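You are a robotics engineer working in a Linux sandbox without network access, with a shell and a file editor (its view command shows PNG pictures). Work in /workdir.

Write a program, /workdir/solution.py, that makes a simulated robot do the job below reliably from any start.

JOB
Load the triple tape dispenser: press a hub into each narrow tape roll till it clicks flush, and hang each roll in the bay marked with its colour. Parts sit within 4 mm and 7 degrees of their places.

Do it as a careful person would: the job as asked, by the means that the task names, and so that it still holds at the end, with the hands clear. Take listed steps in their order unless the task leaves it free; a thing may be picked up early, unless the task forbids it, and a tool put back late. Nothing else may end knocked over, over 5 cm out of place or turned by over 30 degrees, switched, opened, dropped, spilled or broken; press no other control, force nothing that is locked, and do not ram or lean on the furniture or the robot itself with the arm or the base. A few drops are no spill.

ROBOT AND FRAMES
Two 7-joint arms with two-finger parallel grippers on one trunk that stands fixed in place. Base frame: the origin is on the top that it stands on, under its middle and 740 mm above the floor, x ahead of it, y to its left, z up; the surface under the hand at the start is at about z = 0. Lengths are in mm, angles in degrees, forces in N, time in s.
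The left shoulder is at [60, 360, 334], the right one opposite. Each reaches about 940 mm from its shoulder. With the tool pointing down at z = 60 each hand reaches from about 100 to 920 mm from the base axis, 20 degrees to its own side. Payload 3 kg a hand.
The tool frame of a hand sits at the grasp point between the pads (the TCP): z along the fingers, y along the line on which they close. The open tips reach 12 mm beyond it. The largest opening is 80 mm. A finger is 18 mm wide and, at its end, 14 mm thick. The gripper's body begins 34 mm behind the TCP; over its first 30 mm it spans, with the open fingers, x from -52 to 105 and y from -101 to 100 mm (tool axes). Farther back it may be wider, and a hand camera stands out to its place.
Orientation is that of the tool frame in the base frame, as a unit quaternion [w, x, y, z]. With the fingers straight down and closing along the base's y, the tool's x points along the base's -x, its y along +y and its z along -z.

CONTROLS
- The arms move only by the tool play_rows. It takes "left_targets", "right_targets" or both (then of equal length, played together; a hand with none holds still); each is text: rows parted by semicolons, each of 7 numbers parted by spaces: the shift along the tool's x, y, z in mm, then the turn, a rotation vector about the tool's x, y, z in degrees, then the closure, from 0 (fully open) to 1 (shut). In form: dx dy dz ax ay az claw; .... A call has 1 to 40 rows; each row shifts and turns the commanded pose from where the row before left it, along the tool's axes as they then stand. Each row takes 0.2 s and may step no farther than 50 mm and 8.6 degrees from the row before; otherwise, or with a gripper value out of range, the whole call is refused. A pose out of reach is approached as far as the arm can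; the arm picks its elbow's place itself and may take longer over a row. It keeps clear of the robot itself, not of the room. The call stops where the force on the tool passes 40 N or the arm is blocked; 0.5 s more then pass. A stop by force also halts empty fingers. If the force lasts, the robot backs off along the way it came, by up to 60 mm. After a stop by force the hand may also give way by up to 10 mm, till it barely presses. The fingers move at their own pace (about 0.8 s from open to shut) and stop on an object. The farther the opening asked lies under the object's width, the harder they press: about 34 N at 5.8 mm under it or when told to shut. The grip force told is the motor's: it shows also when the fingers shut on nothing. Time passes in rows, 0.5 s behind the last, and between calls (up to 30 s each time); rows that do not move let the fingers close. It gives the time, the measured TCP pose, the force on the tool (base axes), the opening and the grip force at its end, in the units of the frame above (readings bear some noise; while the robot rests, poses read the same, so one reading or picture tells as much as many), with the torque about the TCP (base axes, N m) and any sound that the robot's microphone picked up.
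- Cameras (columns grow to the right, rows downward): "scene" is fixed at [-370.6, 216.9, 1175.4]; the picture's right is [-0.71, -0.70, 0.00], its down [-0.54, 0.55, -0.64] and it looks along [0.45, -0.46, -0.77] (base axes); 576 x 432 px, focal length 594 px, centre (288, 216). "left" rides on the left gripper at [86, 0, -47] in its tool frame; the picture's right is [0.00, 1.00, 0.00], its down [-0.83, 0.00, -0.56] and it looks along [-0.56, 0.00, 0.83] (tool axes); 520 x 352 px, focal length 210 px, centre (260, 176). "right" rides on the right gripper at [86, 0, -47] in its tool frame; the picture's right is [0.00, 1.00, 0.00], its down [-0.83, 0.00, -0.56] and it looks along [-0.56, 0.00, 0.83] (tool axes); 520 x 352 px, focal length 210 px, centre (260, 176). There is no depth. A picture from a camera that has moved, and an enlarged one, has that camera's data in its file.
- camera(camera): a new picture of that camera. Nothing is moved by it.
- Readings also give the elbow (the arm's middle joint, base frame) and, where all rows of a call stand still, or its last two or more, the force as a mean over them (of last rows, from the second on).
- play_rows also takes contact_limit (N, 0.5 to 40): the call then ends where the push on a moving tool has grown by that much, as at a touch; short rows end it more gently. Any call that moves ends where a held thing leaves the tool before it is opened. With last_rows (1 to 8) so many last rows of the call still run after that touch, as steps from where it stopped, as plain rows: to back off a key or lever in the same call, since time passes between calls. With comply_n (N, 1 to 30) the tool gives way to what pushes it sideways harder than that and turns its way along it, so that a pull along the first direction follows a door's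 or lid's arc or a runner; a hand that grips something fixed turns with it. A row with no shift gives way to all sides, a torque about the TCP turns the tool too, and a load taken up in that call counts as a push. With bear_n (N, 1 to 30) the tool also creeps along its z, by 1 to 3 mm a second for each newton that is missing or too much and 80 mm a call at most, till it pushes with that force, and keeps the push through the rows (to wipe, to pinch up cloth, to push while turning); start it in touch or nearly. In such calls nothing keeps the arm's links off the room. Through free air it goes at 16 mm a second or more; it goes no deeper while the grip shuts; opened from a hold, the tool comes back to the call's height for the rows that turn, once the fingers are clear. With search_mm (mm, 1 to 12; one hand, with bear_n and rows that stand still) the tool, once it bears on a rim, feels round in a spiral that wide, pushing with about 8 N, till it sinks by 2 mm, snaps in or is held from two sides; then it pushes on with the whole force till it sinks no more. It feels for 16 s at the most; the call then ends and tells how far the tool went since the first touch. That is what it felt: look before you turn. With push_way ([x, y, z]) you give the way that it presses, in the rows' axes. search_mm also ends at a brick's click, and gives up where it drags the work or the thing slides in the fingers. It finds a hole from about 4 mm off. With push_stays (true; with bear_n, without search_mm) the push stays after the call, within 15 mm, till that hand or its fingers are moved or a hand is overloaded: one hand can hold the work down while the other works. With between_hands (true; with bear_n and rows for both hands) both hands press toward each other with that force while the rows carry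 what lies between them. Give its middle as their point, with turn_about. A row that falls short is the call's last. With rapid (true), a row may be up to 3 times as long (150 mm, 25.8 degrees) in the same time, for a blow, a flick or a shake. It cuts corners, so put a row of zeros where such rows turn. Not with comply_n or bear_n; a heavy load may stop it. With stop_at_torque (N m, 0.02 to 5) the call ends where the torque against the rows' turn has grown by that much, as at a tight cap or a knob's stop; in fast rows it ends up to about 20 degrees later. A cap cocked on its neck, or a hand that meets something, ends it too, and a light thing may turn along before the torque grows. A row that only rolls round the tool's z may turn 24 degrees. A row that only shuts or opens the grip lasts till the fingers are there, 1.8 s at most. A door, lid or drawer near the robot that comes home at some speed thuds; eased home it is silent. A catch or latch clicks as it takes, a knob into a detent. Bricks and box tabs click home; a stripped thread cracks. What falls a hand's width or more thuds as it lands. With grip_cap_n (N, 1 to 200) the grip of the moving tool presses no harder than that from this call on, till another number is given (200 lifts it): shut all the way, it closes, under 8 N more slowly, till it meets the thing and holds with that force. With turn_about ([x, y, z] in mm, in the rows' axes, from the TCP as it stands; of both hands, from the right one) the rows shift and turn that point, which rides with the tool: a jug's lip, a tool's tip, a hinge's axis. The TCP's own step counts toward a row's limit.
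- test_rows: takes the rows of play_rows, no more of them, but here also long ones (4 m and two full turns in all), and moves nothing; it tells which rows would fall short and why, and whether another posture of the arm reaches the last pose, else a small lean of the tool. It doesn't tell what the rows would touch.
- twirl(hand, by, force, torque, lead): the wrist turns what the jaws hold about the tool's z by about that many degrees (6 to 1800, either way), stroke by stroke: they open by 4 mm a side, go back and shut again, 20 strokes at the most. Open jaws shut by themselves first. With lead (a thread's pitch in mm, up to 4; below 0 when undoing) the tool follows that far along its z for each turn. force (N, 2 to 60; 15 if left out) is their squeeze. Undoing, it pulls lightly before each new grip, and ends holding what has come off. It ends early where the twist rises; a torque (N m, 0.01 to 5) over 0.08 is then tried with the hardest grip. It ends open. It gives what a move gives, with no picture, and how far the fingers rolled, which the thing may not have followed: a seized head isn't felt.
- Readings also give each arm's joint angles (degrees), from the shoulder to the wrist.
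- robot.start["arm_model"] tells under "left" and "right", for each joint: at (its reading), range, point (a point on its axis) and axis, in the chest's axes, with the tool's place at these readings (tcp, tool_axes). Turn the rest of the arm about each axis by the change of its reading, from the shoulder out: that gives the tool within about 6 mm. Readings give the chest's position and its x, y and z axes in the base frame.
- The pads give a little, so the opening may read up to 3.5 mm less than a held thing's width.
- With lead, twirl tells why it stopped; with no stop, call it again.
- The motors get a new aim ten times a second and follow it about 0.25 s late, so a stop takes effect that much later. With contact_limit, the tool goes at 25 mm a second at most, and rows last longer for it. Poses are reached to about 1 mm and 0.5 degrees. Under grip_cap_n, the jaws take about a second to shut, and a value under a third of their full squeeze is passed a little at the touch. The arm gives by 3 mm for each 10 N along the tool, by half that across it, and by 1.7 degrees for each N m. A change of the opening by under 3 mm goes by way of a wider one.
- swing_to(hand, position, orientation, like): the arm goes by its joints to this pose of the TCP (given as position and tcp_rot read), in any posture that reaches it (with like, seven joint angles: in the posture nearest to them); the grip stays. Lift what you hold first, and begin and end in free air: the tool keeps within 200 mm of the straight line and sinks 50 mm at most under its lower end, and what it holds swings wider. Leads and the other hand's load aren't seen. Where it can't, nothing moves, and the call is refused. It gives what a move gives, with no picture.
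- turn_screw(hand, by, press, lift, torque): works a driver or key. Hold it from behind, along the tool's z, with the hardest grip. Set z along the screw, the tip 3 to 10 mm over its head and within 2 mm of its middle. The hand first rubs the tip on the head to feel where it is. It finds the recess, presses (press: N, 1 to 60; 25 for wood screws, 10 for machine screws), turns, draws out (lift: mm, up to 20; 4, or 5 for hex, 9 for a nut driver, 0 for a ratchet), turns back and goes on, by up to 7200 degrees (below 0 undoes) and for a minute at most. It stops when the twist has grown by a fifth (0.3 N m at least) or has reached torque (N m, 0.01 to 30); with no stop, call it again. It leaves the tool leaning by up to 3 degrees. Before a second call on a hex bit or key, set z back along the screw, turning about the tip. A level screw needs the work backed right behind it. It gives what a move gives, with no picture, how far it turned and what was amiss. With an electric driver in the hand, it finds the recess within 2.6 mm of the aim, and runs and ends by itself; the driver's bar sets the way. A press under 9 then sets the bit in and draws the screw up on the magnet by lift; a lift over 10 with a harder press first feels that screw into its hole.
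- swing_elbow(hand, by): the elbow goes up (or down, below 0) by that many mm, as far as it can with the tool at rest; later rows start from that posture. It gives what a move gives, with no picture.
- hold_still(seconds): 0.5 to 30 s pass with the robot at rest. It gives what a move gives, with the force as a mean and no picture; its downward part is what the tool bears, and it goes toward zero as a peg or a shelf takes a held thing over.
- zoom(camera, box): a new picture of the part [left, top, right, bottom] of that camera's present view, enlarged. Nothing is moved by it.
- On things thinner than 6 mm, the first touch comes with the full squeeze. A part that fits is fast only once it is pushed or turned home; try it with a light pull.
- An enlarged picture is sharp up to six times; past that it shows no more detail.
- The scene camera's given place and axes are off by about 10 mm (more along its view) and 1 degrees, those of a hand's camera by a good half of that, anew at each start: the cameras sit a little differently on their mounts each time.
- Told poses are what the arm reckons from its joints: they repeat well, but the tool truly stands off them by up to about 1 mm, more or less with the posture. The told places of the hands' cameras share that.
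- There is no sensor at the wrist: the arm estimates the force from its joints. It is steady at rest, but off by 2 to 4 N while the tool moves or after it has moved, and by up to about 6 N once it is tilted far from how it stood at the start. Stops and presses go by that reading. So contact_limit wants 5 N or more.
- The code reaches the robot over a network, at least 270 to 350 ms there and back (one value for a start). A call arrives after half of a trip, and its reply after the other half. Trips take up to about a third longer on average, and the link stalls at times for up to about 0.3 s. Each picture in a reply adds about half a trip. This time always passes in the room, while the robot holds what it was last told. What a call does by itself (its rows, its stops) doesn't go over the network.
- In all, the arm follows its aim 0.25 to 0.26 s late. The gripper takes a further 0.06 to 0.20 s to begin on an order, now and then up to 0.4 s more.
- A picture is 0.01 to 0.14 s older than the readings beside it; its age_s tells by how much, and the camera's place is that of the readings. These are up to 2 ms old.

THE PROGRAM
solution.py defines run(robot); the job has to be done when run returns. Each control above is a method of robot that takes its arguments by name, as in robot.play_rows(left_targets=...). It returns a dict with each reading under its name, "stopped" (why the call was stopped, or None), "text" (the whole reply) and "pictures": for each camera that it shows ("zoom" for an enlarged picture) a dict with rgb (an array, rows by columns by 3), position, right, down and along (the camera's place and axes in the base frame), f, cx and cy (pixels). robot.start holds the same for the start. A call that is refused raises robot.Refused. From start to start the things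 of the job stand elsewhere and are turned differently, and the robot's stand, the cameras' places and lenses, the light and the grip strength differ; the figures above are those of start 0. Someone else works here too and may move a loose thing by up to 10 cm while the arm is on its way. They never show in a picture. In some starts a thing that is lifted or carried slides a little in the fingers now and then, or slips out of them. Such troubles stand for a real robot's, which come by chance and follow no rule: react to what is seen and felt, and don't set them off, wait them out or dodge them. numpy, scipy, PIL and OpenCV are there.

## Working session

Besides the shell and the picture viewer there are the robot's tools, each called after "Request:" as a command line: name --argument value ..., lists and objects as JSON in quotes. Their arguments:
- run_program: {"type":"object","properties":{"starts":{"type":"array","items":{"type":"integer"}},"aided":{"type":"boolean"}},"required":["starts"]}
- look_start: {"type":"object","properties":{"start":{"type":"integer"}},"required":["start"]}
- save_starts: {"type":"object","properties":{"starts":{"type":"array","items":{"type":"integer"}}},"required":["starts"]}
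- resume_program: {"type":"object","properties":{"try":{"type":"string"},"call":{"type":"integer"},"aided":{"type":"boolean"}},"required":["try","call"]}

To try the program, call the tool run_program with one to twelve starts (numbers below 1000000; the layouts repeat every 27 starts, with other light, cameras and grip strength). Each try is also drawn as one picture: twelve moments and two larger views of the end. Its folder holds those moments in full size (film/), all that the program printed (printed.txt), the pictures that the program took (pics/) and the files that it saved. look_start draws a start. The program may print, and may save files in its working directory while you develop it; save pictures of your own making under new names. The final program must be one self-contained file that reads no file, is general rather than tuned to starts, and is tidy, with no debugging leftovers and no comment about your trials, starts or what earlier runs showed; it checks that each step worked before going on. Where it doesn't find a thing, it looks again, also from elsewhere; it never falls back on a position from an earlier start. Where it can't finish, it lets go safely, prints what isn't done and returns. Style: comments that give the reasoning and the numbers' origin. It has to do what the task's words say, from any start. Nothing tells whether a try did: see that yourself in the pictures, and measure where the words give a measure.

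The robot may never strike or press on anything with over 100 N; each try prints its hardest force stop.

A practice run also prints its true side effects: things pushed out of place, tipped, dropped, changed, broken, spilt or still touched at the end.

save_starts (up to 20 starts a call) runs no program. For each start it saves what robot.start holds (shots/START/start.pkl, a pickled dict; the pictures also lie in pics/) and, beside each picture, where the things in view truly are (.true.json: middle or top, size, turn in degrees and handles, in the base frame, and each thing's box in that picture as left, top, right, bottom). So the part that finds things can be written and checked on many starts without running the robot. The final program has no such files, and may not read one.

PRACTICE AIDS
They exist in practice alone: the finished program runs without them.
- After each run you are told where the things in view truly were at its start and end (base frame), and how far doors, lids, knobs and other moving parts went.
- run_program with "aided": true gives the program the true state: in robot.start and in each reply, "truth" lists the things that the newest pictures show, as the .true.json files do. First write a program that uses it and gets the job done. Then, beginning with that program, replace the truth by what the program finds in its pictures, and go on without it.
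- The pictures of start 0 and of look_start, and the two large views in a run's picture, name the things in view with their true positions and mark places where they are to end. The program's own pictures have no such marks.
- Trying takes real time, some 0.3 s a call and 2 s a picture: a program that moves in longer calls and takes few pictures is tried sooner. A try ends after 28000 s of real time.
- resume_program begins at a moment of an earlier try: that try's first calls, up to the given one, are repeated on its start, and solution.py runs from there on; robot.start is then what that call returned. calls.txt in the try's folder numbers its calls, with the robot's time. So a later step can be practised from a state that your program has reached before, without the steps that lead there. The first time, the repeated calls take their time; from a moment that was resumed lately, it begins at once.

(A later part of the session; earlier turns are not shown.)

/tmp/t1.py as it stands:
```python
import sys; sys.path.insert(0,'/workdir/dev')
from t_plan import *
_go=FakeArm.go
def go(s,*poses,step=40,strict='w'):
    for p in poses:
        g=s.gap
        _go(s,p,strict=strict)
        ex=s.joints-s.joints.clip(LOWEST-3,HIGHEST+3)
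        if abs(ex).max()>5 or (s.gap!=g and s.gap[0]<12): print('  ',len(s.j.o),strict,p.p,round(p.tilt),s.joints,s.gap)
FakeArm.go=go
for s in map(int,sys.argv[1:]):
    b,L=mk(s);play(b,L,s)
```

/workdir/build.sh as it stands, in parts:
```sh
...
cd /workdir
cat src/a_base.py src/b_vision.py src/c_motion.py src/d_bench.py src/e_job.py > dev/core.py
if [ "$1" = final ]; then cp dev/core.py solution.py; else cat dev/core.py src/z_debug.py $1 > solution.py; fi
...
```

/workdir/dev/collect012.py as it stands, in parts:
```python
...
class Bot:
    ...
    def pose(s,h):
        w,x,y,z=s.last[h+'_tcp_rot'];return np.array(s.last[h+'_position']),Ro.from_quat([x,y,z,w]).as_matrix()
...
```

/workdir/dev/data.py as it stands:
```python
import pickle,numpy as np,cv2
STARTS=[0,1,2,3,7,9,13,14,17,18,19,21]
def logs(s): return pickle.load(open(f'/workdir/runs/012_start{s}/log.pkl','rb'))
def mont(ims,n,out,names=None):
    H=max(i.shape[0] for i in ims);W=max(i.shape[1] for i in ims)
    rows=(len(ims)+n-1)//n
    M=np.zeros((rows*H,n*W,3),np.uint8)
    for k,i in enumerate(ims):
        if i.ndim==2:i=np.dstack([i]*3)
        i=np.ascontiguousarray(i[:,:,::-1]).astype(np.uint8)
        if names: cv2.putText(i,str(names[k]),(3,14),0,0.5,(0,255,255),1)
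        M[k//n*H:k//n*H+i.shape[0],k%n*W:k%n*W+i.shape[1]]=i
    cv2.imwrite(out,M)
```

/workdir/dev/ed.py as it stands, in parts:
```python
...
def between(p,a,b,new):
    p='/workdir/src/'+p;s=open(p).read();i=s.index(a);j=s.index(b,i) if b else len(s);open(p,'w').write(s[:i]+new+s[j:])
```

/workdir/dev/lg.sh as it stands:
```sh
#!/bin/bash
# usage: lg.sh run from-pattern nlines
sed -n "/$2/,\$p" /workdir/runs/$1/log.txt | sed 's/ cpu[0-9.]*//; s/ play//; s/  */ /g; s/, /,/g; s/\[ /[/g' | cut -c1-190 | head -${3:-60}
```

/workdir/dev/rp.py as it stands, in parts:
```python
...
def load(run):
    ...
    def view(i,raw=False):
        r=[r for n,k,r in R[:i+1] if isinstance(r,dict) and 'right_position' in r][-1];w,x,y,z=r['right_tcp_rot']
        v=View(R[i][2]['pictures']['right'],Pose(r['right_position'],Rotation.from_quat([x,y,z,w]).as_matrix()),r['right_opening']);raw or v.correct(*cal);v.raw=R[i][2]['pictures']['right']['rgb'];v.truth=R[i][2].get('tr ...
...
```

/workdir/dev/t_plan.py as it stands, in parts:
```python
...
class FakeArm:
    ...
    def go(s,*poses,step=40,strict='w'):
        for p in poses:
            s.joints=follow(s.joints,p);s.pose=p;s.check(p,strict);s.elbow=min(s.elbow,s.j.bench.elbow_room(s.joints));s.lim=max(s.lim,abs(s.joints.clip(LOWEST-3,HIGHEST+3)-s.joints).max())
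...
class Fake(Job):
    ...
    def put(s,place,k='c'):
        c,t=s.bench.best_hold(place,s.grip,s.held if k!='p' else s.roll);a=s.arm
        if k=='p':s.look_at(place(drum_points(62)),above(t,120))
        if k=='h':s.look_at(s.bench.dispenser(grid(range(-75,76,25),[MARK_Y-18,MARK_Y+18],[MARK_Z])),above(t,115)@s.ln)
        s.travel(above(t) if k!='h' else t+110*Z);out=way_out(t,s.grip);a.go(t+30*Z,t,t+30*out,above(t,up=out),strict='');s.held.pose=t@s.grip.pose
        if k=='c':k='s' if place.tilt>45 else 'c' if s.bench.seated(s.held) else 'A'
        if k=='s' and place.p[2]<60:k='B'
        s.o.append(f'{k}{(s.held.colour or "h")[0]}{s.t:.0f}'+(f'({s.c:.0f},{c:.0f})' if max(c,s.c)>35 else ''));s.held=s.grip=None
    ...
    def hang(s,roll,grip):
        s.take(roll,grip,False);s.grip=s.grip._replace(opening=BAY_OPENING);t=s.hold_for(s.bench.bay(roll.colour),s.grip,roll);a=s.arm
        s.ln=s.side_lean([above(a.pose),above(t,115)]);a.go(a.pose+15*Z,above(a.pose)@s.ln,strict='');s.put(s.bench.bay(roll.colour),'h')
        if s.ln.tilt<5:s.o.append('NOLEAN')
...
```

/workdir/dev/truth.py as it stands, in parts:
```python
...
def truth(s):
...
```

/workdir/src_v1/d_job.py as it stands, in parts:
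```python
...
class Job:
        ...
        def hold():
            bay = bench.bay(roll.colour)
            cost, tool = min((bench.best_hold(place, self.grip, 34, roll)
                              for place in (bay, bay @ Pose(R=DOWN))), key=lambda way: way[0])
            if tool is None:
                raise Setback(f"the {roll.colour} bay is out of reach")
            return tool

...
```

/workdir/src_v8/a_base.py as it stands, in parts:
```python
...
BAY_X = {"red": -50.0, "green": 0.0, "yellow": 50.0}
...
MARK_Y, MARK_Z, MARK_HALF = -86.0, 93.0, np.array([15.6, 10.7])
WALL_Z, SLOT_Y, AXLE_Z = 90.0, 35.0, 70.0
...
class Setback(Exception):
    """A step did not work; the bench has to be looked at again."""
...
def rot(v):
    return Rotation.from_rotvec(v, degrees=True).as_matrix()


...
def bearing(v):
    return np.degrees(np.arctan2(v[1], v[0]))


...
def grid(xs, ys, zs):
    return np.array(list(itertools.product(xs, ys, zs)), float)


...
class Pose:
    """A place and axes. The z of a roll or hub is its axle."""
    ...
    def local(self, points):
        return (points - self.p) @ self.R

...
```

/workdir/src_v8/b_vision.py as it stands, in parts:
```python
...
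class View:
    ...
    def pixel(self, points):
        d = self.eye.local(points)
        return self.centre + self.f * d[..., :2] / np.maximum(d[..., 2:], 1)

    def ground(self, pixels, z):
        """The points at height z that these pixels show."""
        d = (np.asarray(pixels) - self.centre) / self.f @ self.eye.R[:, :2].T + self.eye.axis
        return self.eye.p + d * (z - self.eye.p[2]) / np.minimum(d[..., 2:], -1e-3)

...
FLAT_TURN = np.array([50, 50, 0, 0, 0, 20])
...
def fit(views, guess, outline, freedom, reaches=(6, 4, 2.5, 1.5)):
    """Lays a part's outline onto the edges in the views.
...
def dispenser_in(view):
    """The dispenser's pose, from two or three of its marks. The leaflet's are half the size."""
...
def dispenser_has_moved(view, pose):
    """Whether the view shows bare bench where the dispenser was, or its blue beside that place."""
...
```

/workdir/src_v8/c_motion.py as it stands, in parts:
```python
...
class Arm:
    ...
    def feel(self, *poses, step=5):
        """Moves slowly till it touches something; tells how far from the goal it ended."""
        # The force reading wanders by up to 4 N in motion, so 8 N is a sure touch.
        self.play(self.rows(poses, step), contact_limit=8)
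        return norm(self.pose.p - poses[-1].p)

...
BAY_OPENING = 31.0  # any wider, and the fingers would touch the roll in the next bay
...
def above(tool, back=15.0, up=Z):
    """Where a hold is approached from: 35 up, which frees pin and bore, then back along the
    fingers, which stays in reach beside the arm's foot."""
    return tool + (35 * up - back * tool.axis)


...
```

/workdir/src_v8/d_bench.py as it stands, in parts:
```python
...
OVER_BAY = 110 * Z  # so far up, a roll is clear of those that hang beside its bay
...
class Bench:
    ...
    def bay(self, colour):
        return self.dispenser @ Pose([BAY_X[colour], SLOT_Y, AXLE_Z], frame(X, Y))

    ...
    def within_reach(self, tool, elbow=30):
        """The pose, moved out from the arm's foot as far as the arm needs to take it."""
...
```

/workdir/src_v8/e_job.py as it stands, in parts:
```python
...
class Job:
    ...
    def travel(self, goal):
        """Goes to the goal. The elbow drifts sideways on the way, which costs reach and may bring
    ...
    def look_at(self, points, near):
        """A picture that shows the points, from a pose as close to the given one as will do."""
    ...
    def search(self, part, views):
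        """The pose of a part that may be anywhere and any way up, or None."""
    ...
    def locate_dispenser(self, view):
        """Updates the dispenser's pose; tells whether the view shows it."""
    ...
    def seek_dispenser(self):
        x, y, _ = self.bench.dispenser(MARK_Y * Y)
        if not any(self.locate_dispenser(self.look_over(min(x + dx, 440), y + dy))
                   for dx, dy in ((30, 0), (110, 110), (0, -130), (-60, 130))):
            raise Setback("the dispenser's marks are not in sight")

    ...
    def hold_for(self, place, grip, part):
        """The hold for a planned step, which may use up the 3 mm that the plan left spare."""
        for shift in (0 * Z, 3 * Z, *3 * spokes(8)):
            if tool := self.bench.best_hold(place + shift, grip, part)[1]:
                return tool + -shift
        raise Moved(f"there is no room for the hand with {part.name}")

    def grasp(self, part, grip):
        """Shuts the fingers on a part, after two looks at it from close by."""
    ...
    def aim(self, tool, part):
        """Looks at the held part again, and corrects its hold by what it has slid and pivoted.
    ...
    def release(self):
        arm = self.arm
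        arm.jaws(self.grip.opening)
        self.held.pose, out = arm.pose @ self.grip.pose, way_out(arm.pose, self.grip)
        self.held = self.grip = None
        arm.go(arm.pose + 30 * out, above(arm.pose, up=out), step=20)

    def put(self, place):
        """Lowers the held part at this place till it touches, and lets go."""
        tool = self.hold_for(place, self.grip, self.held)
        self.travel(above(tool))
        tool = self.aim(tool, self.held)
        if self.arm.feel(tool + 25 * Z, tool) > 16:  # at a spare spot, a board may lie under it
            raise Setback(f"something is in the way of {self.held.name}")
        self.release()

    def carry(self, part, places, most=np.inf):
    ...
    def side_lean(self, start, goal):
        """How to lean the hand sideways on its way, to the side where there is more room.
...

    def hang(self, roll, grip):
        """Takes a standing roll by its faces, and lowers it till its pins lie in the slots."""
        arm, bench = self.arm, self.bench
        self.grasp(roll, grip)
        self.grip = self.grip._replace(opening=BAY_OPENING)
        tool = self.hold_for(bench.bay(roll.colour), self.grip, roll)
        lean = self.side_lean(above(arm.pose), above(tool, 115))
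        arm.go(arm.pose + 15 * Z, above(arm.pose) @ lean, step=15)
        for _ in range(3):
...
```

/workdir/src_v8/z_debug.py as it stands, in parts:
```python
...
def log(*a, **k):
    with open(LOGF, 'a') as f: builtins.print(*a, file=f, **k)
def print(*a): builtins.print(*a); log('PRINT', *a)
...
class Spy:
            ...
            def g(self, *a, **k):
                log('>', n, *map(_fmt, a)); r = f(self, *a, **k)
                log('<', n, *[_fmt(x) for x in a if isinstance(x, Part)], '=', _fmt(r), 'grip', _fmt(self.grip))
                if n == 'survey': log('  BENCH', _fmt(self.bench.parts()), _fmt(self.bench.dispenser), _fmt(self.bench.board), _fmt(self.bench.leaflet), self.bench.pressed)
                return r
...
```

View /tmp/a.png

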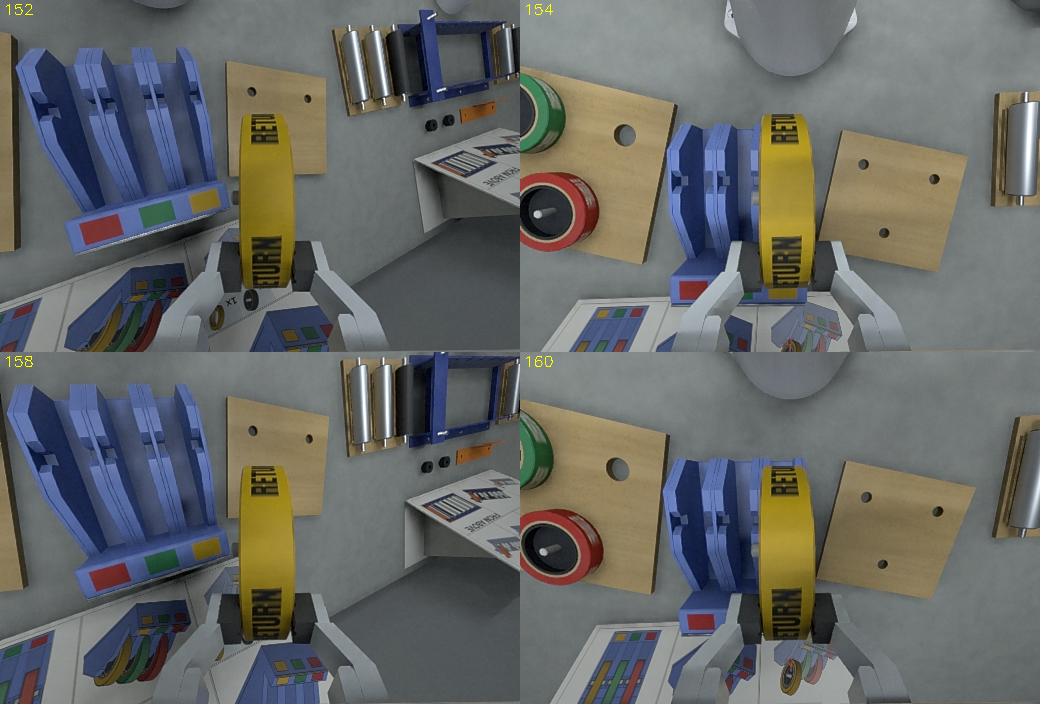

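```bash
cd /workdir && export OMP_NUM_THREADS=1 && cat dev/truth.py && cat > dev/t_bay.py <<'EOF'
import sys,glob; sys.path.insert(0,'/workdir/dev')
from rp import *
from truth import truth
def locate(v):
    if pose:=dispenser_in(v):
        mark=pose([0,MARK_Y,MARK_Z]);g=pose+(v.ground(v.pixel(mark),MARK_Z)-mark)
        return fit([v],g,marks_outline,FLAT_TURN,(3,1.5))[0]
def true(s):
    t=[t for t in truth(s%27) if 'disp' in t['name']][0];return Pose(t['centre'],rot(t['yaw']*Z))+-46*Z
if __name__=='__main__':
  for d in sorted(glob.glob(f'/workdir/runs/{sys.argv[1]}_*')):
    run=d.split('/')[-1];s=int(run.split('start')[1]);R,view=load(run);T=true(s)
    L=open(d+'/log.txt').read().split('\n');cams=[];inh=False;out=[]
    for l in L:
        if l.startswith('> hang'):inh=l.split()[2].split('[')[0]
        if l.startswith(('< hang','PRINT')):inh=False
        m=re.match(r'   (\d+) camera',l)
        if m:cams.append(int(m.group(1)))
        if inh and l.startswith('> check_grip'):
            P=locate(view(cams[-2]))
            if P:b=np.array([BAY_X[inh],SLOT_Y,AXLE_Z]);e=T.local(P(b))-b;out.append(f'{cams[-2]}{inh[0]} {e[0]:+.1f} {e[1]:+.1f} yaw{bearing(T.R.T@P.R[:,0]):+.2f}')
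    print(run,' | '.join(out),flush=True)
EOF
python -c "
import sys; sys.path.insert(0,'dev')
from truth import truth
print([t for t in truth(21) if 'disp' in t['name']])"; (python dev/t_bay.py 033 > /tmp/a.txt & python dev/t_bay.py 032 > /tmp/b.txt; wait); cat /tmp/a.txt /tmp/b.txt
```

```text
import json,glob,pickle,numpy as np
def truth(s):
    T={}
    for f in glob.glob(f'/workdir/shots/{s}/pics/*.true.json'):
        d=json.load(open(f));d=d if isinstance(d,list) else d['things']
        for t in d:T[t['name']+str(t['centre'])]=t
    f=glob.glob(f'/workdir/runs/012_start{s}/log.pkl')
    if f:
        for e in pickle.load(open(f[0],'rb')):
            for t in e['truth']:
                if not any(u['name']==t['name'] and np.linalg.norm(np.subtract(u['centre'],t['centre']))<5 for u in T.values()):T[t['name']+str(t['centre'])]=t
    return list(T.values())
[{'name': 'triple tape dispenser', 'centre': [312.0, -431.0, 46.0], 'size': [156.0, 210.0, 92.0], 'yaw': 88.0, 'tilt': 0, 'foot_top_z': [0.0, 92.0], 'box': [0, 0, 68, 20]}]
033_start114 123r +0.2 +0.8 yaw-0.42 | 178g +0.3 -0.2 yaw-0.40 | 248y +0.5 -0.6 yaw-0.54
033_start161 157r -0.1 -0.5 yaw+0.04 | 190g -0.1 -0.2 yaw+0.02 | 240y -0.1 -0.1 yaw+0.07
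033_start223 170r +0.5 +0.1 yaw-0.11 | 204g +0.4 +0.1 yaw+0.02 | 210g +0.7 +0.4 yaw-0.08 | 248y +0.7 +0.0 yaw-0.11 | 254y +0.5 -0.1 yaw-0.08
033_start226 164r -0.3 -0.1 yaw-0.18 | 197g -0.1 -0.3 yaw-0.26 | 229y -0.6 -0.8 yaw-0.28
033_start227 251r +0.7 +0.4 yaw-0.20 | 259r +0.9 +0.2 yaw-0.28 | 289g -1.0 -0.1 yaw-0.36 | 353y -0.9 -0.3 yaw-0.31
033_start228 155y -0.2 +0.4 yaw+0.02 | 209g +0.0 +0.4 yaw+0.01 | 240r +0.5 +0.3 yaw-0.13
033_start312 169r +0.2 -1.2 yaw+0.16 | 175r -0.1 -0.9 yaw+0.19 | 207g -1.3 -0.8 yaw+0.15 | 242y -1.1 -0.8 yaw+0.16
033_start315 164y -0.7 +0.1 yaw-0.35 | 195g -0.5 -0.1 yaw-0.29 | 260r -0.0 +0.7 yaw-0.43
033_start318 152y -1.0 -3.3 yaw+0.43 | 158y -1.0 -3.2 yaw+0.34 | 164y -0.8 -3.1 yaw+0.37 | 238y +1.9 -0.7 yaw+0.17 | 269g +2.1 -1.2 yaw+0.13 | 299r +2.2 -1.6 yaw+0.14 | 305r +2.1 -1.6 yaw+0.14 | 311r +2.3 -1.4 yaw+0.14
033_start320 172r +0.9 +0.1 yaw-0.11 | 180r +4.5 +2.5 yaw-1.43 | 218g +3.8 +1.3 yaw-1.39 | 255y +3.7 -0.1 yaw-1.40
033_start321 163r +0.9 -0.3 yaw-0.10 | 215g -0.0 +0.2 yaw-0.06 | 248y -0.3 -0.2 yaw+0.09
033_start322 125r +1.7 +0.7 yaw-0.19 | 194g +0.6 +0.3 yaw-0.26 | 224y +0.8 -0.2 yaw-0.32
032_start312 248r -0.8 -1.3 yaw+0.15 | 318g -0.7 -1.0 yaw+0.18 | 397y -0.5 -0.8 yaw+0.14
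032_start313 139r +0.1 -0.2 yaw+0.41 | 170g +0.4 +0.1 yaw+0.39 | 201y -0.0 +0.8 yaw+0.81
032_start314 161r +0.1 -1.2 yaw+0.19 | 196g -0.3 -1.0 yaw+0.33 | 228y +0.0 -0.4 yaw+0.32
032_start315 200r -51.7 +22.9 yaw-14.16
032_start316 122r +0.7 +0.6 yaw-0.07 | 151g +0.9 +0.2 yaw-0.20 | 187y +0.6 +0.1 yaw-0.13
032_start317 122r +0.5 +0.2 yaw-0.40 | 159g +0.7 -0.1 yaw-0.58 | 190y +0.5 -0.8 yaw-0.48
032_start318 172r -0.4 -1.8 yaw+0.40 | 203g +0.3 -2.9 yaw+0.30 | 272y +0.2 -2.7 yaw+0.28
032_start319 155r +0.7 +0.2 yaw-0.00 | 186g +0.9 +0.2 yaw-0.14 | 219y +1.2 -0.0 yaw-0.13
032_start320 176r -32.6 +25.8 yaw+0.41 | 206g -32.2 +26.1 yaw+0.31 | 235y -32.1 +26.2 yaw+0.38
032_start321 161r +0.7 +0.0 yaw-0.17 | 242y +0.2 +0.0 yaw-0.04
032_start322 177g +1.2 +0.3 yaw-0.28 | 208y +1.1 +0.1 yaw-0.29
032_start323 159r +0.5 -0.2 yaw-0.02 | 194g +0.7 +0.0 yaw-0.04 | 245y +0.5 -0.6 yaw-0.07
```

```bash
cd /workdir && for a in "223 204" "223 248" "227 251" "312 169" "318 299"; do set -- $a; echo == $a; dev/lg.sh 033_start$1 "^   $2 " 17 | grep -E "feel|check_grip 1|go r" | cut -c1-150; done
```

```text
== 223 204
 205 go r t471.7 [334.3,-350.0,228.8] F [0,2,1] op 23.7 q [4,-28,-3,160,0,68,2] 
 fit check_grip 1 outline [P[318.9 -351.2 173.1]t89.4,0.90]
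 207 feel r t474.9 [334.3,-350.5,195.3] F [0,0,1] op 23.7 q [4,-23,-3,162,0,61,1] ["stopped in row 9 (right hand): the force on the tool changed by as
 208 go r t476.3 [332.5,-350.4,235.7] F [-1,0,-2] op 23.7 q [4,-29,-3,160,0,69,0] 
 209 go r t478.1 [339.2,-315.6,267.3] F [0,-1,-1] op 23.7 q [7,-27,13,154,-12,78,17] 
 211 go r t480.4 [333.3,-351.0,235.9] F [1,3,0] op 23.7 q [4,-29,-3,160,0,70,1] 
 fit check_grip 1 outline [P[317.5 -351.8 180.9]t89.7,0.89]
 213 feel r t486.4 [332.8,-350.6,126.5] F [0,1,1] op 23.7 q [4,-11,-3,165,0,47,1] 
== 223 248
 249 go r t553.4 [335.4,-402.6,227.9] F [2,2,0] op 23.7 q [6,-28,-14,160,-9,68,0] 
 fit check_grip 1 outline [P[320.4 -404.2 173.5]t89.4,0.91]
 251 feel r t556.7 [333.6,-400.7,194.3] F [0,2,2] op 23.7 q [6,-24,-14,162,-9,61,-2] ["stopped in row 9 (right hand): the force on the tool changed by
 252 go r t558.1 [331.7,-400.8,233.7] F [2,1,-2] op 23.7 q [6,-29,-13,160,-9,69,-1] 
 253 go r t559.9 [336.1,-365.6,268.1] F [-1,-1,-1] op 23.7 q [9,-30,3,157,-20,77,14] 
 255 go r t562.4 [332.7,-401.1,235.1] F [0,2,0] op 23.7 q [6,-30,-13,160,-8,69,-1] 
 fit check_grip 1 outline [P[318.9 -401.4 178.8]t89.6,0.85]
 257 feel r t568.2 [330.9,-400.2,127.6] F [-1,0,0] op 23.7 q [6,-12,-14,165,-8,47,-2] 
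== 227 251
 252 go r t590.1 [340.4,-289.9,257.8] F [1,0,-1] op 23.9 q [-24,-41,28,163,37,72,-21] 
 254 go r t593.6 [351.4,-263.1,229.7] F [0,0,0] op 23.9 q [4,-30,14,162,11,57,7] 
 fit check_grip 1 outline [P[342.7 -262.7 179.6]t89.9,0.84]
 fit check_grip 1 outline [P[342.8 -262.9 179.5]t89.9,0.84]
 fit check_grip 1 outline [P[342.6 -262.8 179.9]t90.0,0.88]
 fit check_grip 1 outline [P[342.7 -262.7 179.7]t89.9,0.84]
 256 feel r t597.1 [350.7,-265.3,190.5] F [-1,0,1] op 23.9 q [3,-24,15,165,12,49,8] ["stopped in row 10 (right hand): the force on the tool changed by
 257 go r t598.5 [351.0,-265.1,230.3] F [1,2,0] op 23.9 q [4,-30,14,162,11,58,9] 
 258 go r t600.3 [329.3,-299.6,268.9] F [0,1,1] op 23.9 q [3,-43,-6,167,23,66,-10] 
 260 go r t602.5 [350.1,-264.8,229.9] F [1,0,0] op 23.9 q [4,-32,15,164,11,56,9] 
== 312 169
 170 go r t418.6 [399.8,-328.5,230.5] F [2,0,-1] op 23.9 q [-14,-30,22,163,15,46,3] 
 fit check_grip 1 outline [P[399.2 -327.7 179.5]t89.7,0.96]
 172 feel r t422.1 [400.4,-330.3,191.6] F [3,0,1] op 23.9 q [-15,-23,23,165,14,38,4] ["stopped in row 10 (right hand): the force on the tool changed b
 173 go r t423.5 [399.5,-330.5,231.2] F [1,-1,-2] op 23.9 q [-14,-30,21,163,14,47,4] 
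 174 go r t425.4 [329.4,-400.4,270.2] F [1,0,-2] op 23.9 q [-17,-46,-7,169,22,64,-23] 
 176 go r t427.7 [400.5,-329.2,231.6] F [1,-1,-3] op 23.9 q [-14,-30,21,163,14,46,4] 
 fit check_grip 1 outline [P[399.8 -328.2 180.4]t89.8,0.84]
 fit check_grip 1 outline [P[399.7 -328.3 180.4]t89.8,0.82]
 fit check_grip 1 outline [P[399.7 -328.2 180.4]t89.9,0.88]
 fit check_grip 1 outline [P[399.7 -328.2 180.4]t89.8,0.79]
== 318 299
 300 go r t671.0 [294.3,-478.2,229.6] F [3,0,-2] op 23.9 q [-34,-33,13,164,-1,67,-23] 
 fit check_grip 1 outline [P[276.6 -476.9 178.5]t89.8,0.85]
 fit check_grip 1 outline [P[276.6 -476.5 178.4]t89.5,0.87]
 fit check_grip 1 outline [P[276.6 -476.6 178.4]t89.6,0.87]
 fit check_grip 1 outline [P[276.6 -477. 178.5]t89.9,0.86]
 302 feel r t674.5 [294.6,-478.5,192.7] F [1,0,0] op 23.9 q [-35,-27,13,166,-1,59,-21] ["stopped in row 9 (right hand): the force on the tool changed 
 303 go r t675.9 [294.9,-478.1,230.7] F [1,-1,-3] op 23.9 q [-34,-32,12,163,-1,68,-22] 
 304 go r t677.7 [376.4,-516.9,261.8] F [1,0,-2] op 23.9 q [-39,-22,25,151,-22,65,-6] 
 306 go r t680.1 [296.2,-478.0,230.5] F [2,1,-2] op 23.9 q [-35,-31,14,162,-2,69,-21] 
 fit check_grip 1 outline [P[276. -476.7 181.2]t89.6,0.92]
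```

```bash
cd /workdir && export OMP_NUM_THREADS=1 && cat > dev/misses.py <<'EOF'
import glob,re,sys,collections
for r in sys.argv[1:]:
    n=m=0;who=[]
    for d in glob.glob(f'/workdir/runs/{r}_*'):
        inh=False
        for l in open(d+'/log.txt'):
            if l.startswith('> hang'):inh=1
            if l.startswith(('< hang','PRINT')):inh=False
            if inh and l.startswith('< check_grip'):inh=2
            k=re.match(r'   (\d+) feel .*?\[(.*?)\].* op ([\d.]+)',l)
            if inh==2 and k and float(k.group(3))>10:
                n+=1;z=float(k.group(2).split()[2])
                if z>140:m+=1;who.append(f'{d.split("start")[1]}:{k.group(1)}:{z:.0f}')
    print(r,m,'/',n,*who)
EOF
python dev/misses.py 022 023 027 029 030 032 033
cat > /tmp/t3.py <<'EOF'
import sys,glob; sys.path.insert(0,'/workdir/dev')
from t_bay import *
# where the roll's underside is, in the estimated dispenser frame, at the end of the feel
for d in sorted(glob.glob(f'/workdir/runs/{sys.argv[1]}_*')):
    run=d.split('/')[-1];R,view=load(run)
    L=open(d+'/log.txt').read().split('\n');cams=[];inh=False;out=[];P=None
    for l in L:
        if l.startswith('> hang'):inh=l.split()[2].split('[')[0];P=None
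        if l.startswith(('< hang','PRINT')):inh=False
        m=re.match(r'   (\d+) camera',l)
        if m:cams.append(int(m.group(1)))
        if inh and l.startswith('< check_grip'):
            P=locate(view(cams[-2]));g=np.array(re.search(r'P\[(.*?)\]',l).group(1).split(),float);gt=l.split('t')[-1]
        k=re.match(r'   (\d+) feel',l)
        if inh and P and k:
            r=R[int(k.group(1))][2];w,x,y,z=r['right_tcp_rot'];T=Pose(r['right_position'],Rotation.from_quat([x,y,z,w]).as_matrix())
            c=P.local(T(g*[1,0,1]));ax=P.R.T@T.R[:,1];sg=np.sign(ax[0]);ax*=sg
            out.append(f'{"MISS " if c[2]>100 else ""}{c[0]-BAY_X[inh]:+.1f} g{g[1]*sg:+.1f}/{gt} roll{np.degrees(ax[2]):+.1f} yaw{np.degrees(ax[1]):+.1f}');P=None
    print(run,' | '.join(out),flush=True)
EOF
(python /tmp/t3.py 033 > /tmp/a.txt & python /tmp/t3.py 032 > /tmp/b.txt; wait); cat /tmp/a.txt /tmp/b.txt
```

```text
022 2 / 25 46:200:191 47:373:196
023 0 / 35
027 2 / 34 231:180:189 220:177:191
029 0 / 29
030 1 / 38 301:281:191
032 0 / 32
033 8 / 42 223:207:195 223:251:194 227:256:190 312:172:192 318:155:186 318:161:190 318:167:186 318:302:193
033_start114 +0.3 g+0.0/89.9 roll+0.1 yaw+0.5 | -0.9 g+0.2/89.8 roll+0.0 yaw+0.9 | -1.0 g+0.3/89.9 roll-0.3 yaw+0.7
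033_start161 -0.3 g-0.4/89.9 roll-0.3 yaw-0.4 | +1.4 g-0.9/89.6 roll+0.5 yaw-0.4 | -0.8 g+0.4/89.9 roll+0.2 yaw-0.3
033_start223 -1.4 g+0.7/89.9 roll-0.2 yaw+0.2 | MISS -1.0 g+1.3/89.6 roll-0.5 yaw+1.2 | -1.2 g+1.1/89.8 roll-0.4 yaw+0.8 | MISS -1.2 g+1.1/89.9 roll-0.6 yaw+1.3 | -0.8 g+0.7/89.7 roll+0.2 yaw+1.2
033_start226 +1.6 g-0.5/89.8 roll+0.2 yaw-0.1 | -0.0 g-0.3/89.9 roll-0.1 yaw-0.4 | -0.0 g-0.8/89.8 roll-0.0 yaw-0.3
033_start227 MISS +1.4 g-0.8/89.9 roll+0.2 yaw-0.5 | +0.7 g-0.6/89.9 roll-0.0 yaw-0.3 | +0.0 g-0.2/89.5 roll-0.5 yaw+0.2 | +1.6 g-0.9/89.6 roll+0.5 yaw-0.6
033_start228 +0.1 g+0.2/89.8 roll+0.1 yaw-0.6 | -0.7 g+0.2/89.8 roll+0.2 yaw-0.1 | -1.4 g+0.9/89.5 roll-0.4 yaw-0.3
033_start312 MISS +1.3 g-1.0/90.0 roll+0.2 yaw-0.7 | +0.7 g-0.8/89.9 roll-0.1 yaw-0.7 | +0.8 g-0.7/89.6 roll-0.2 yaw-0.4 | +2.6 g-1.3/89.8 roll+0.3 yaw-0.1
033_start315 +1.2 g-0.2/89.8 roll+0.2 yaw+0.5 | -1.1 g+0.6/89.6 roll-0.6 yaw+0.3 | +0.8 g-0.5/89.8 roll+0.4 yaw+0.7
033_start318 MISS -0.5 g-0.0/89.4 roll-0.1 yaw-0.7 | MISS -0.6 g-0.2/89.0 roll+0.0 yaw-0.7 | MISS +0.1 g+0.2/89.5 roll+0.1 yaw-0.8 | -0.7 g+0.5/89.9 roll-0.2 yaw-0.7 | -0.2 g-0.4/89.4 roll+0.6 yaw+0.0 | MISS +0.1 g+0.1/89.7 roll+0.3 yaw-0.4 | -1.6 g+0.6/89.9 roll-0.2 yaw-0.8
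033_start320 +0.5 g-0.6/89.5 roll+0.5 yaw-0.2 | -0.1 g-0.2/89.8 roll+0.2 yaw-0.1 | -0.1 g-0.4/89.8 roll-0.3 yaw+0.0
033_start321 +0.6 g-0.3/89.8 roll+0.1 yaw-0.1 | -0.5 g+0.1/89.9 roll-0.2 yaw-0.2 | -0.3 g-0.6/89.5 roll+0.7 yaw+0.1
033_start322 +0.7 g-0.1/90.0 roll+0.2 yaw+0.1 | +0.0 g+0.0/89.8 roll+0.0 yaw+1.0 | -0.1 g-0.1/89.8 roll-0.3 yaw-0.7
032_start312 +1.5 g-1.1/89.4 roll+0.4 yaw-0.9 | +1.8 g-1.4/89.4 roll+0.3 yaw-0.7 | +0.3 g-0.8/90.0 roll+0.1 yaw-0.1
032_start313 -0.8 g+0.6/89.9 roll-0.2 yaw+0.2 | -1.5 g+0.7/89.9 roll-0.2 yaw+0.3 | +0.1 g+1.1/89.5 roll-0.4 yaw+0.4
032_start314 +0.0 g+0.1/89.9 roll+0.2 yaw+0.1 | +0.2 g+0.1/89.9 roll-0.1 yaw+0.5 | -0.8 g+1.2/89.3 roll-0.5 yaw+0.7
032_start315 +0.4 g+0.0/89.8 roll+0.2 yaw-0.5
032_start316 +0.2 g-0.6/89.1 roll+0.8 yaw-0.1 | -0.5 g+0.1/89.8 roll+0.0 yaw-0.1 | -1.4 g+0.6/89.8 roll-0.2 yaw-0.1
032_start317 -0.7 g-0.1/90.0 roll-0.1 yaw-0.1 | -0.4 g-0.3/89.9 roll-0.1 yaw+0.5 | -1.0 g+1.3/88.0 roll-1.8 yaw-0.8
032_start318 -0.2 g-0.0/89.6 roll+0.3 yaw-0.4 | +0.1 g-0.1/89.6 roll+0.2 yaw-0.2 | -0.5 g-0.6/89.4 roll+0.6 yaw+0.1
032_start319 +0.0 g+0.1/89.9 roll+0.3 yaw+0.3 | -0.1 g+0.2/89.8 roll+0.2 yaw+0.2 | -0.3 g-0.3/89.5 roll+0.6 yaw-0.2
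032_start320 +0.4 g-0.6/89.7 roll+0.3 yaw+0.0 | -0.2 g-0.5/89.3 roll+0.7 yaw+0.4 | +1.2 g-0.3/89.9 roll+0.4 yaw-0.5
032_start321 +0.3 g+0.2/89.9 roll-0.0 yaw+0.3 | -0.3 g-0.4/89.4 roll+0.8 yaw+0.1
032_start322 -0.8 g+0.1/89.7 roll-0.3 yaw-0.2 | +0.6 g-0.7/89.6 roll+0.6 yaw-0.3
032_start323 +0.4 g-0.1/89.9 roll-0.1 yaw+0.1 | +0.2 g-0.1/90.0 roll+0.1 yaw+0.4 | -0.8 g+0.2/89.6 roll-0.5 yaw+0.3
```

```bash
cd /workdir && cat > /tmp/e4.py <<'EOF'
import sys; sys.path.insert(0,'/workdir/dev')
from ed import *
between('e_job.py','    def hang(self, roll, grip):','        self.release()\n        roll.pose = self.hanging','''    def line_up(self, roll):
        """Brings the held roll over its bay, after a new look at the marks. Gives its hold."""
        bench = self.bench
        for _ in range(3):
            marks = bench.dispenser(grid(range(-75, 76, 25), [MARK_Y - 18, MARK_Y + 18], [MARK_Z]))
            # With the hand turned as it will be in the bay, the camera's errors cancel out.
            tool = self.hold_for(bench.bay(roll.colour), self.grip, roll)
            if not self.locate_dispenser(self.look_at(marks, above(tool, 115))):
                self.seek_dispenser()
            tool = self.hold_for(bench.bay(roll.colour), self.grip, roll)
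            self.travel(tool + OVER_BAY)
            tool = self.aim(tool, roll)
            if not dispenser_has_moved(self.view, bench.dispenser):
                return tool
        raise Setback("the dispenser is not where its marks were seen")

    def hang(self, roll, grip):
        """Takes a standing roll by its faces, and lowers it till its pins lie in the slots."""
        arm, bench = self.arm, self.bench
        self.grasp(roll, grip)
        self.grip = self.grip._replace(opening=BAY_OPENING)
        goal = above(self.hold_for(bench.bay(roll.colour), self.grip, roll), 100)
        lean = self.side_lean(above(arm.pose), goal)
        arm.go(arm.pose + 15 * Z, above(arm.pose) @ lean, step=15)
        self.travel(bench.within_reach(goal @ lean))
        for side in (0, 2, -2):  # the bay leaves 2 of play a side, which errors can just use up
            tool = self.line_up(roll) + side * bench.dispenser.R[:, 0]
            # At 85 up, the roll is 11 over the walls. On top of these its pins would stop 25 short.
            # It sinks the last 2 by itself, since a push on the pins can spring the hub's catch.
            if arm.feel(tool + 85 * Z, tool + 2 * Z) < 8:
                break
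            arm.go(tool + OVER_BAY, step=15)
        else:
            raise Setback(f"{roll.name} does not go into its bay")
''')
s=open('/workdir/dev/t_plan.py').read()
s=s.replace("above(t,115)@s.ln)","above(t,115))").replace("s.ln=s.side_lean([above(a.pose),above(t,115)]);a.go(a.pose+15*Z,above(a.pose)@s.ln,strict='');","s.ln=s.side_lean(above(a.pose),above(t,100));a.go(a.pose+15*Z,above(a.pose)@s.ln,strict='');s.travel(s.bench.within_reach(above(t,100)@s.ln));")
open('/workdir/dev/t_plan.py','w').write(s)
EOF
python /tmp/e4.py; ./build.sh; time bash dev/plans.sh
```

```text
1930 solution.py
0 26s sw12 dev11 gap15@8w elbow99 lim16 ph30
1 25s sw15 dev6 gap17@11w elbow99 lim0 ph0
2 23s sw9 dev5 gap15@1w elbow35 lim0 ph20
3 24s sw12 dev17 gap10@2w elbow26 lim3 ph0 hy20 hg30
4 24s sw13 dev26 gap20@9w elbow99 lim6 ph0
5 22s sw9 dev8 gap16@5 elbow15 lim8 ph30
6 20s sw6 dev19 gap11@3 elbow22 lim3 ph30
7 22s sw11 dev5 gap20@9w elbow99 lim0 ph0
8 22s sw9 dev9 gap21@3w elbow16 lim9 ph0 sy45(24,38) hy20 sr45(38,28)
9 22s sw20 dev13 gap18@8w elbow99 lim5 ph10
10 23s sw11 dev6 gap18@8w elbow99 lim0 ph0
11 21s sw9 dev17 gap17@8w elbow99 lim11 ph0
12 19s sw11 dev6 gap20@8w elbow99 lim8 ph20 hy20 hg20 NOLEAN
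13 23s sw12 dev6 gap18@5w elbow65 lim2 ph0 Ah33
14 22s sw10 dev5 gap18@10 elbow99 lim2 ph0
15 23s sw13 dev5 gap18@9w elbow99 lim0 ph10
16 21s sw14 dev5 gap20@8w elbow99 lim0 ph0
17 21s sw10 dev5 gap18@9w elbow99 lim3 ph0
18 23s sw6 dev15 gap8@10w elbow19 lim14 ph0 NOLEAN
19 21s sw10 dev5 gap14@6w elbow17 lim0 ph20 sy45(26,42) hg20
20 20s sw10 dev7 gap22@1w elbow15 lim6 ph30
21 21s sw16 dev5 gap19@3 elbow99 lim3 ph20
22 20s sw13 dev5 gap21@10w elbow99 lim2 ph10
23 20s sw11 dev6 gap17@8w elbow99 lim10 ph0
24 19s sw12 dev6 gap16@7w elbow99 lim6 ph0
25 21s sw7 dev12 gap16@3w elbow31 lim12 ph30
26 21s sw6 dev5 gap18@10w elbow31 lim6 ph0
real	5m3.344s
user	9m33.005s
sys	0m0.296s
```

```bash
cd /workdir && export OMP_NUM_THREADS=1 && python /tmp/t1.py 18; awk 'length>100' dev/core.py
```

```text
   7 w [ 358.4 -181.   126.1] 29 [  39.7    0.9  -16.9  151.8   28.3   51.4 -154.1] (np.float64(7.782160361826696), '7w')
   10 w [ 358.4 -181.   126.1] 29 [  48.1    1.   -25.3  151.8   28.5   51.4 -154.3] (np.float64(7.782160361826696), '10w')
   12  [ 422.5 -282.8  167.3] 25 [-30.4 -20.7  47.2 172.4 -18.6   2.6 -31.6] (np.float64(7.782160361826696), '10w')
18 22s sw6 dev15 gap8@10w elbow19 lim14 cr0 cy20 cg30 ph0 ph30 ph20 sy45 hy10 NOLEAN sg45 hg10 sr45 hr0
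```

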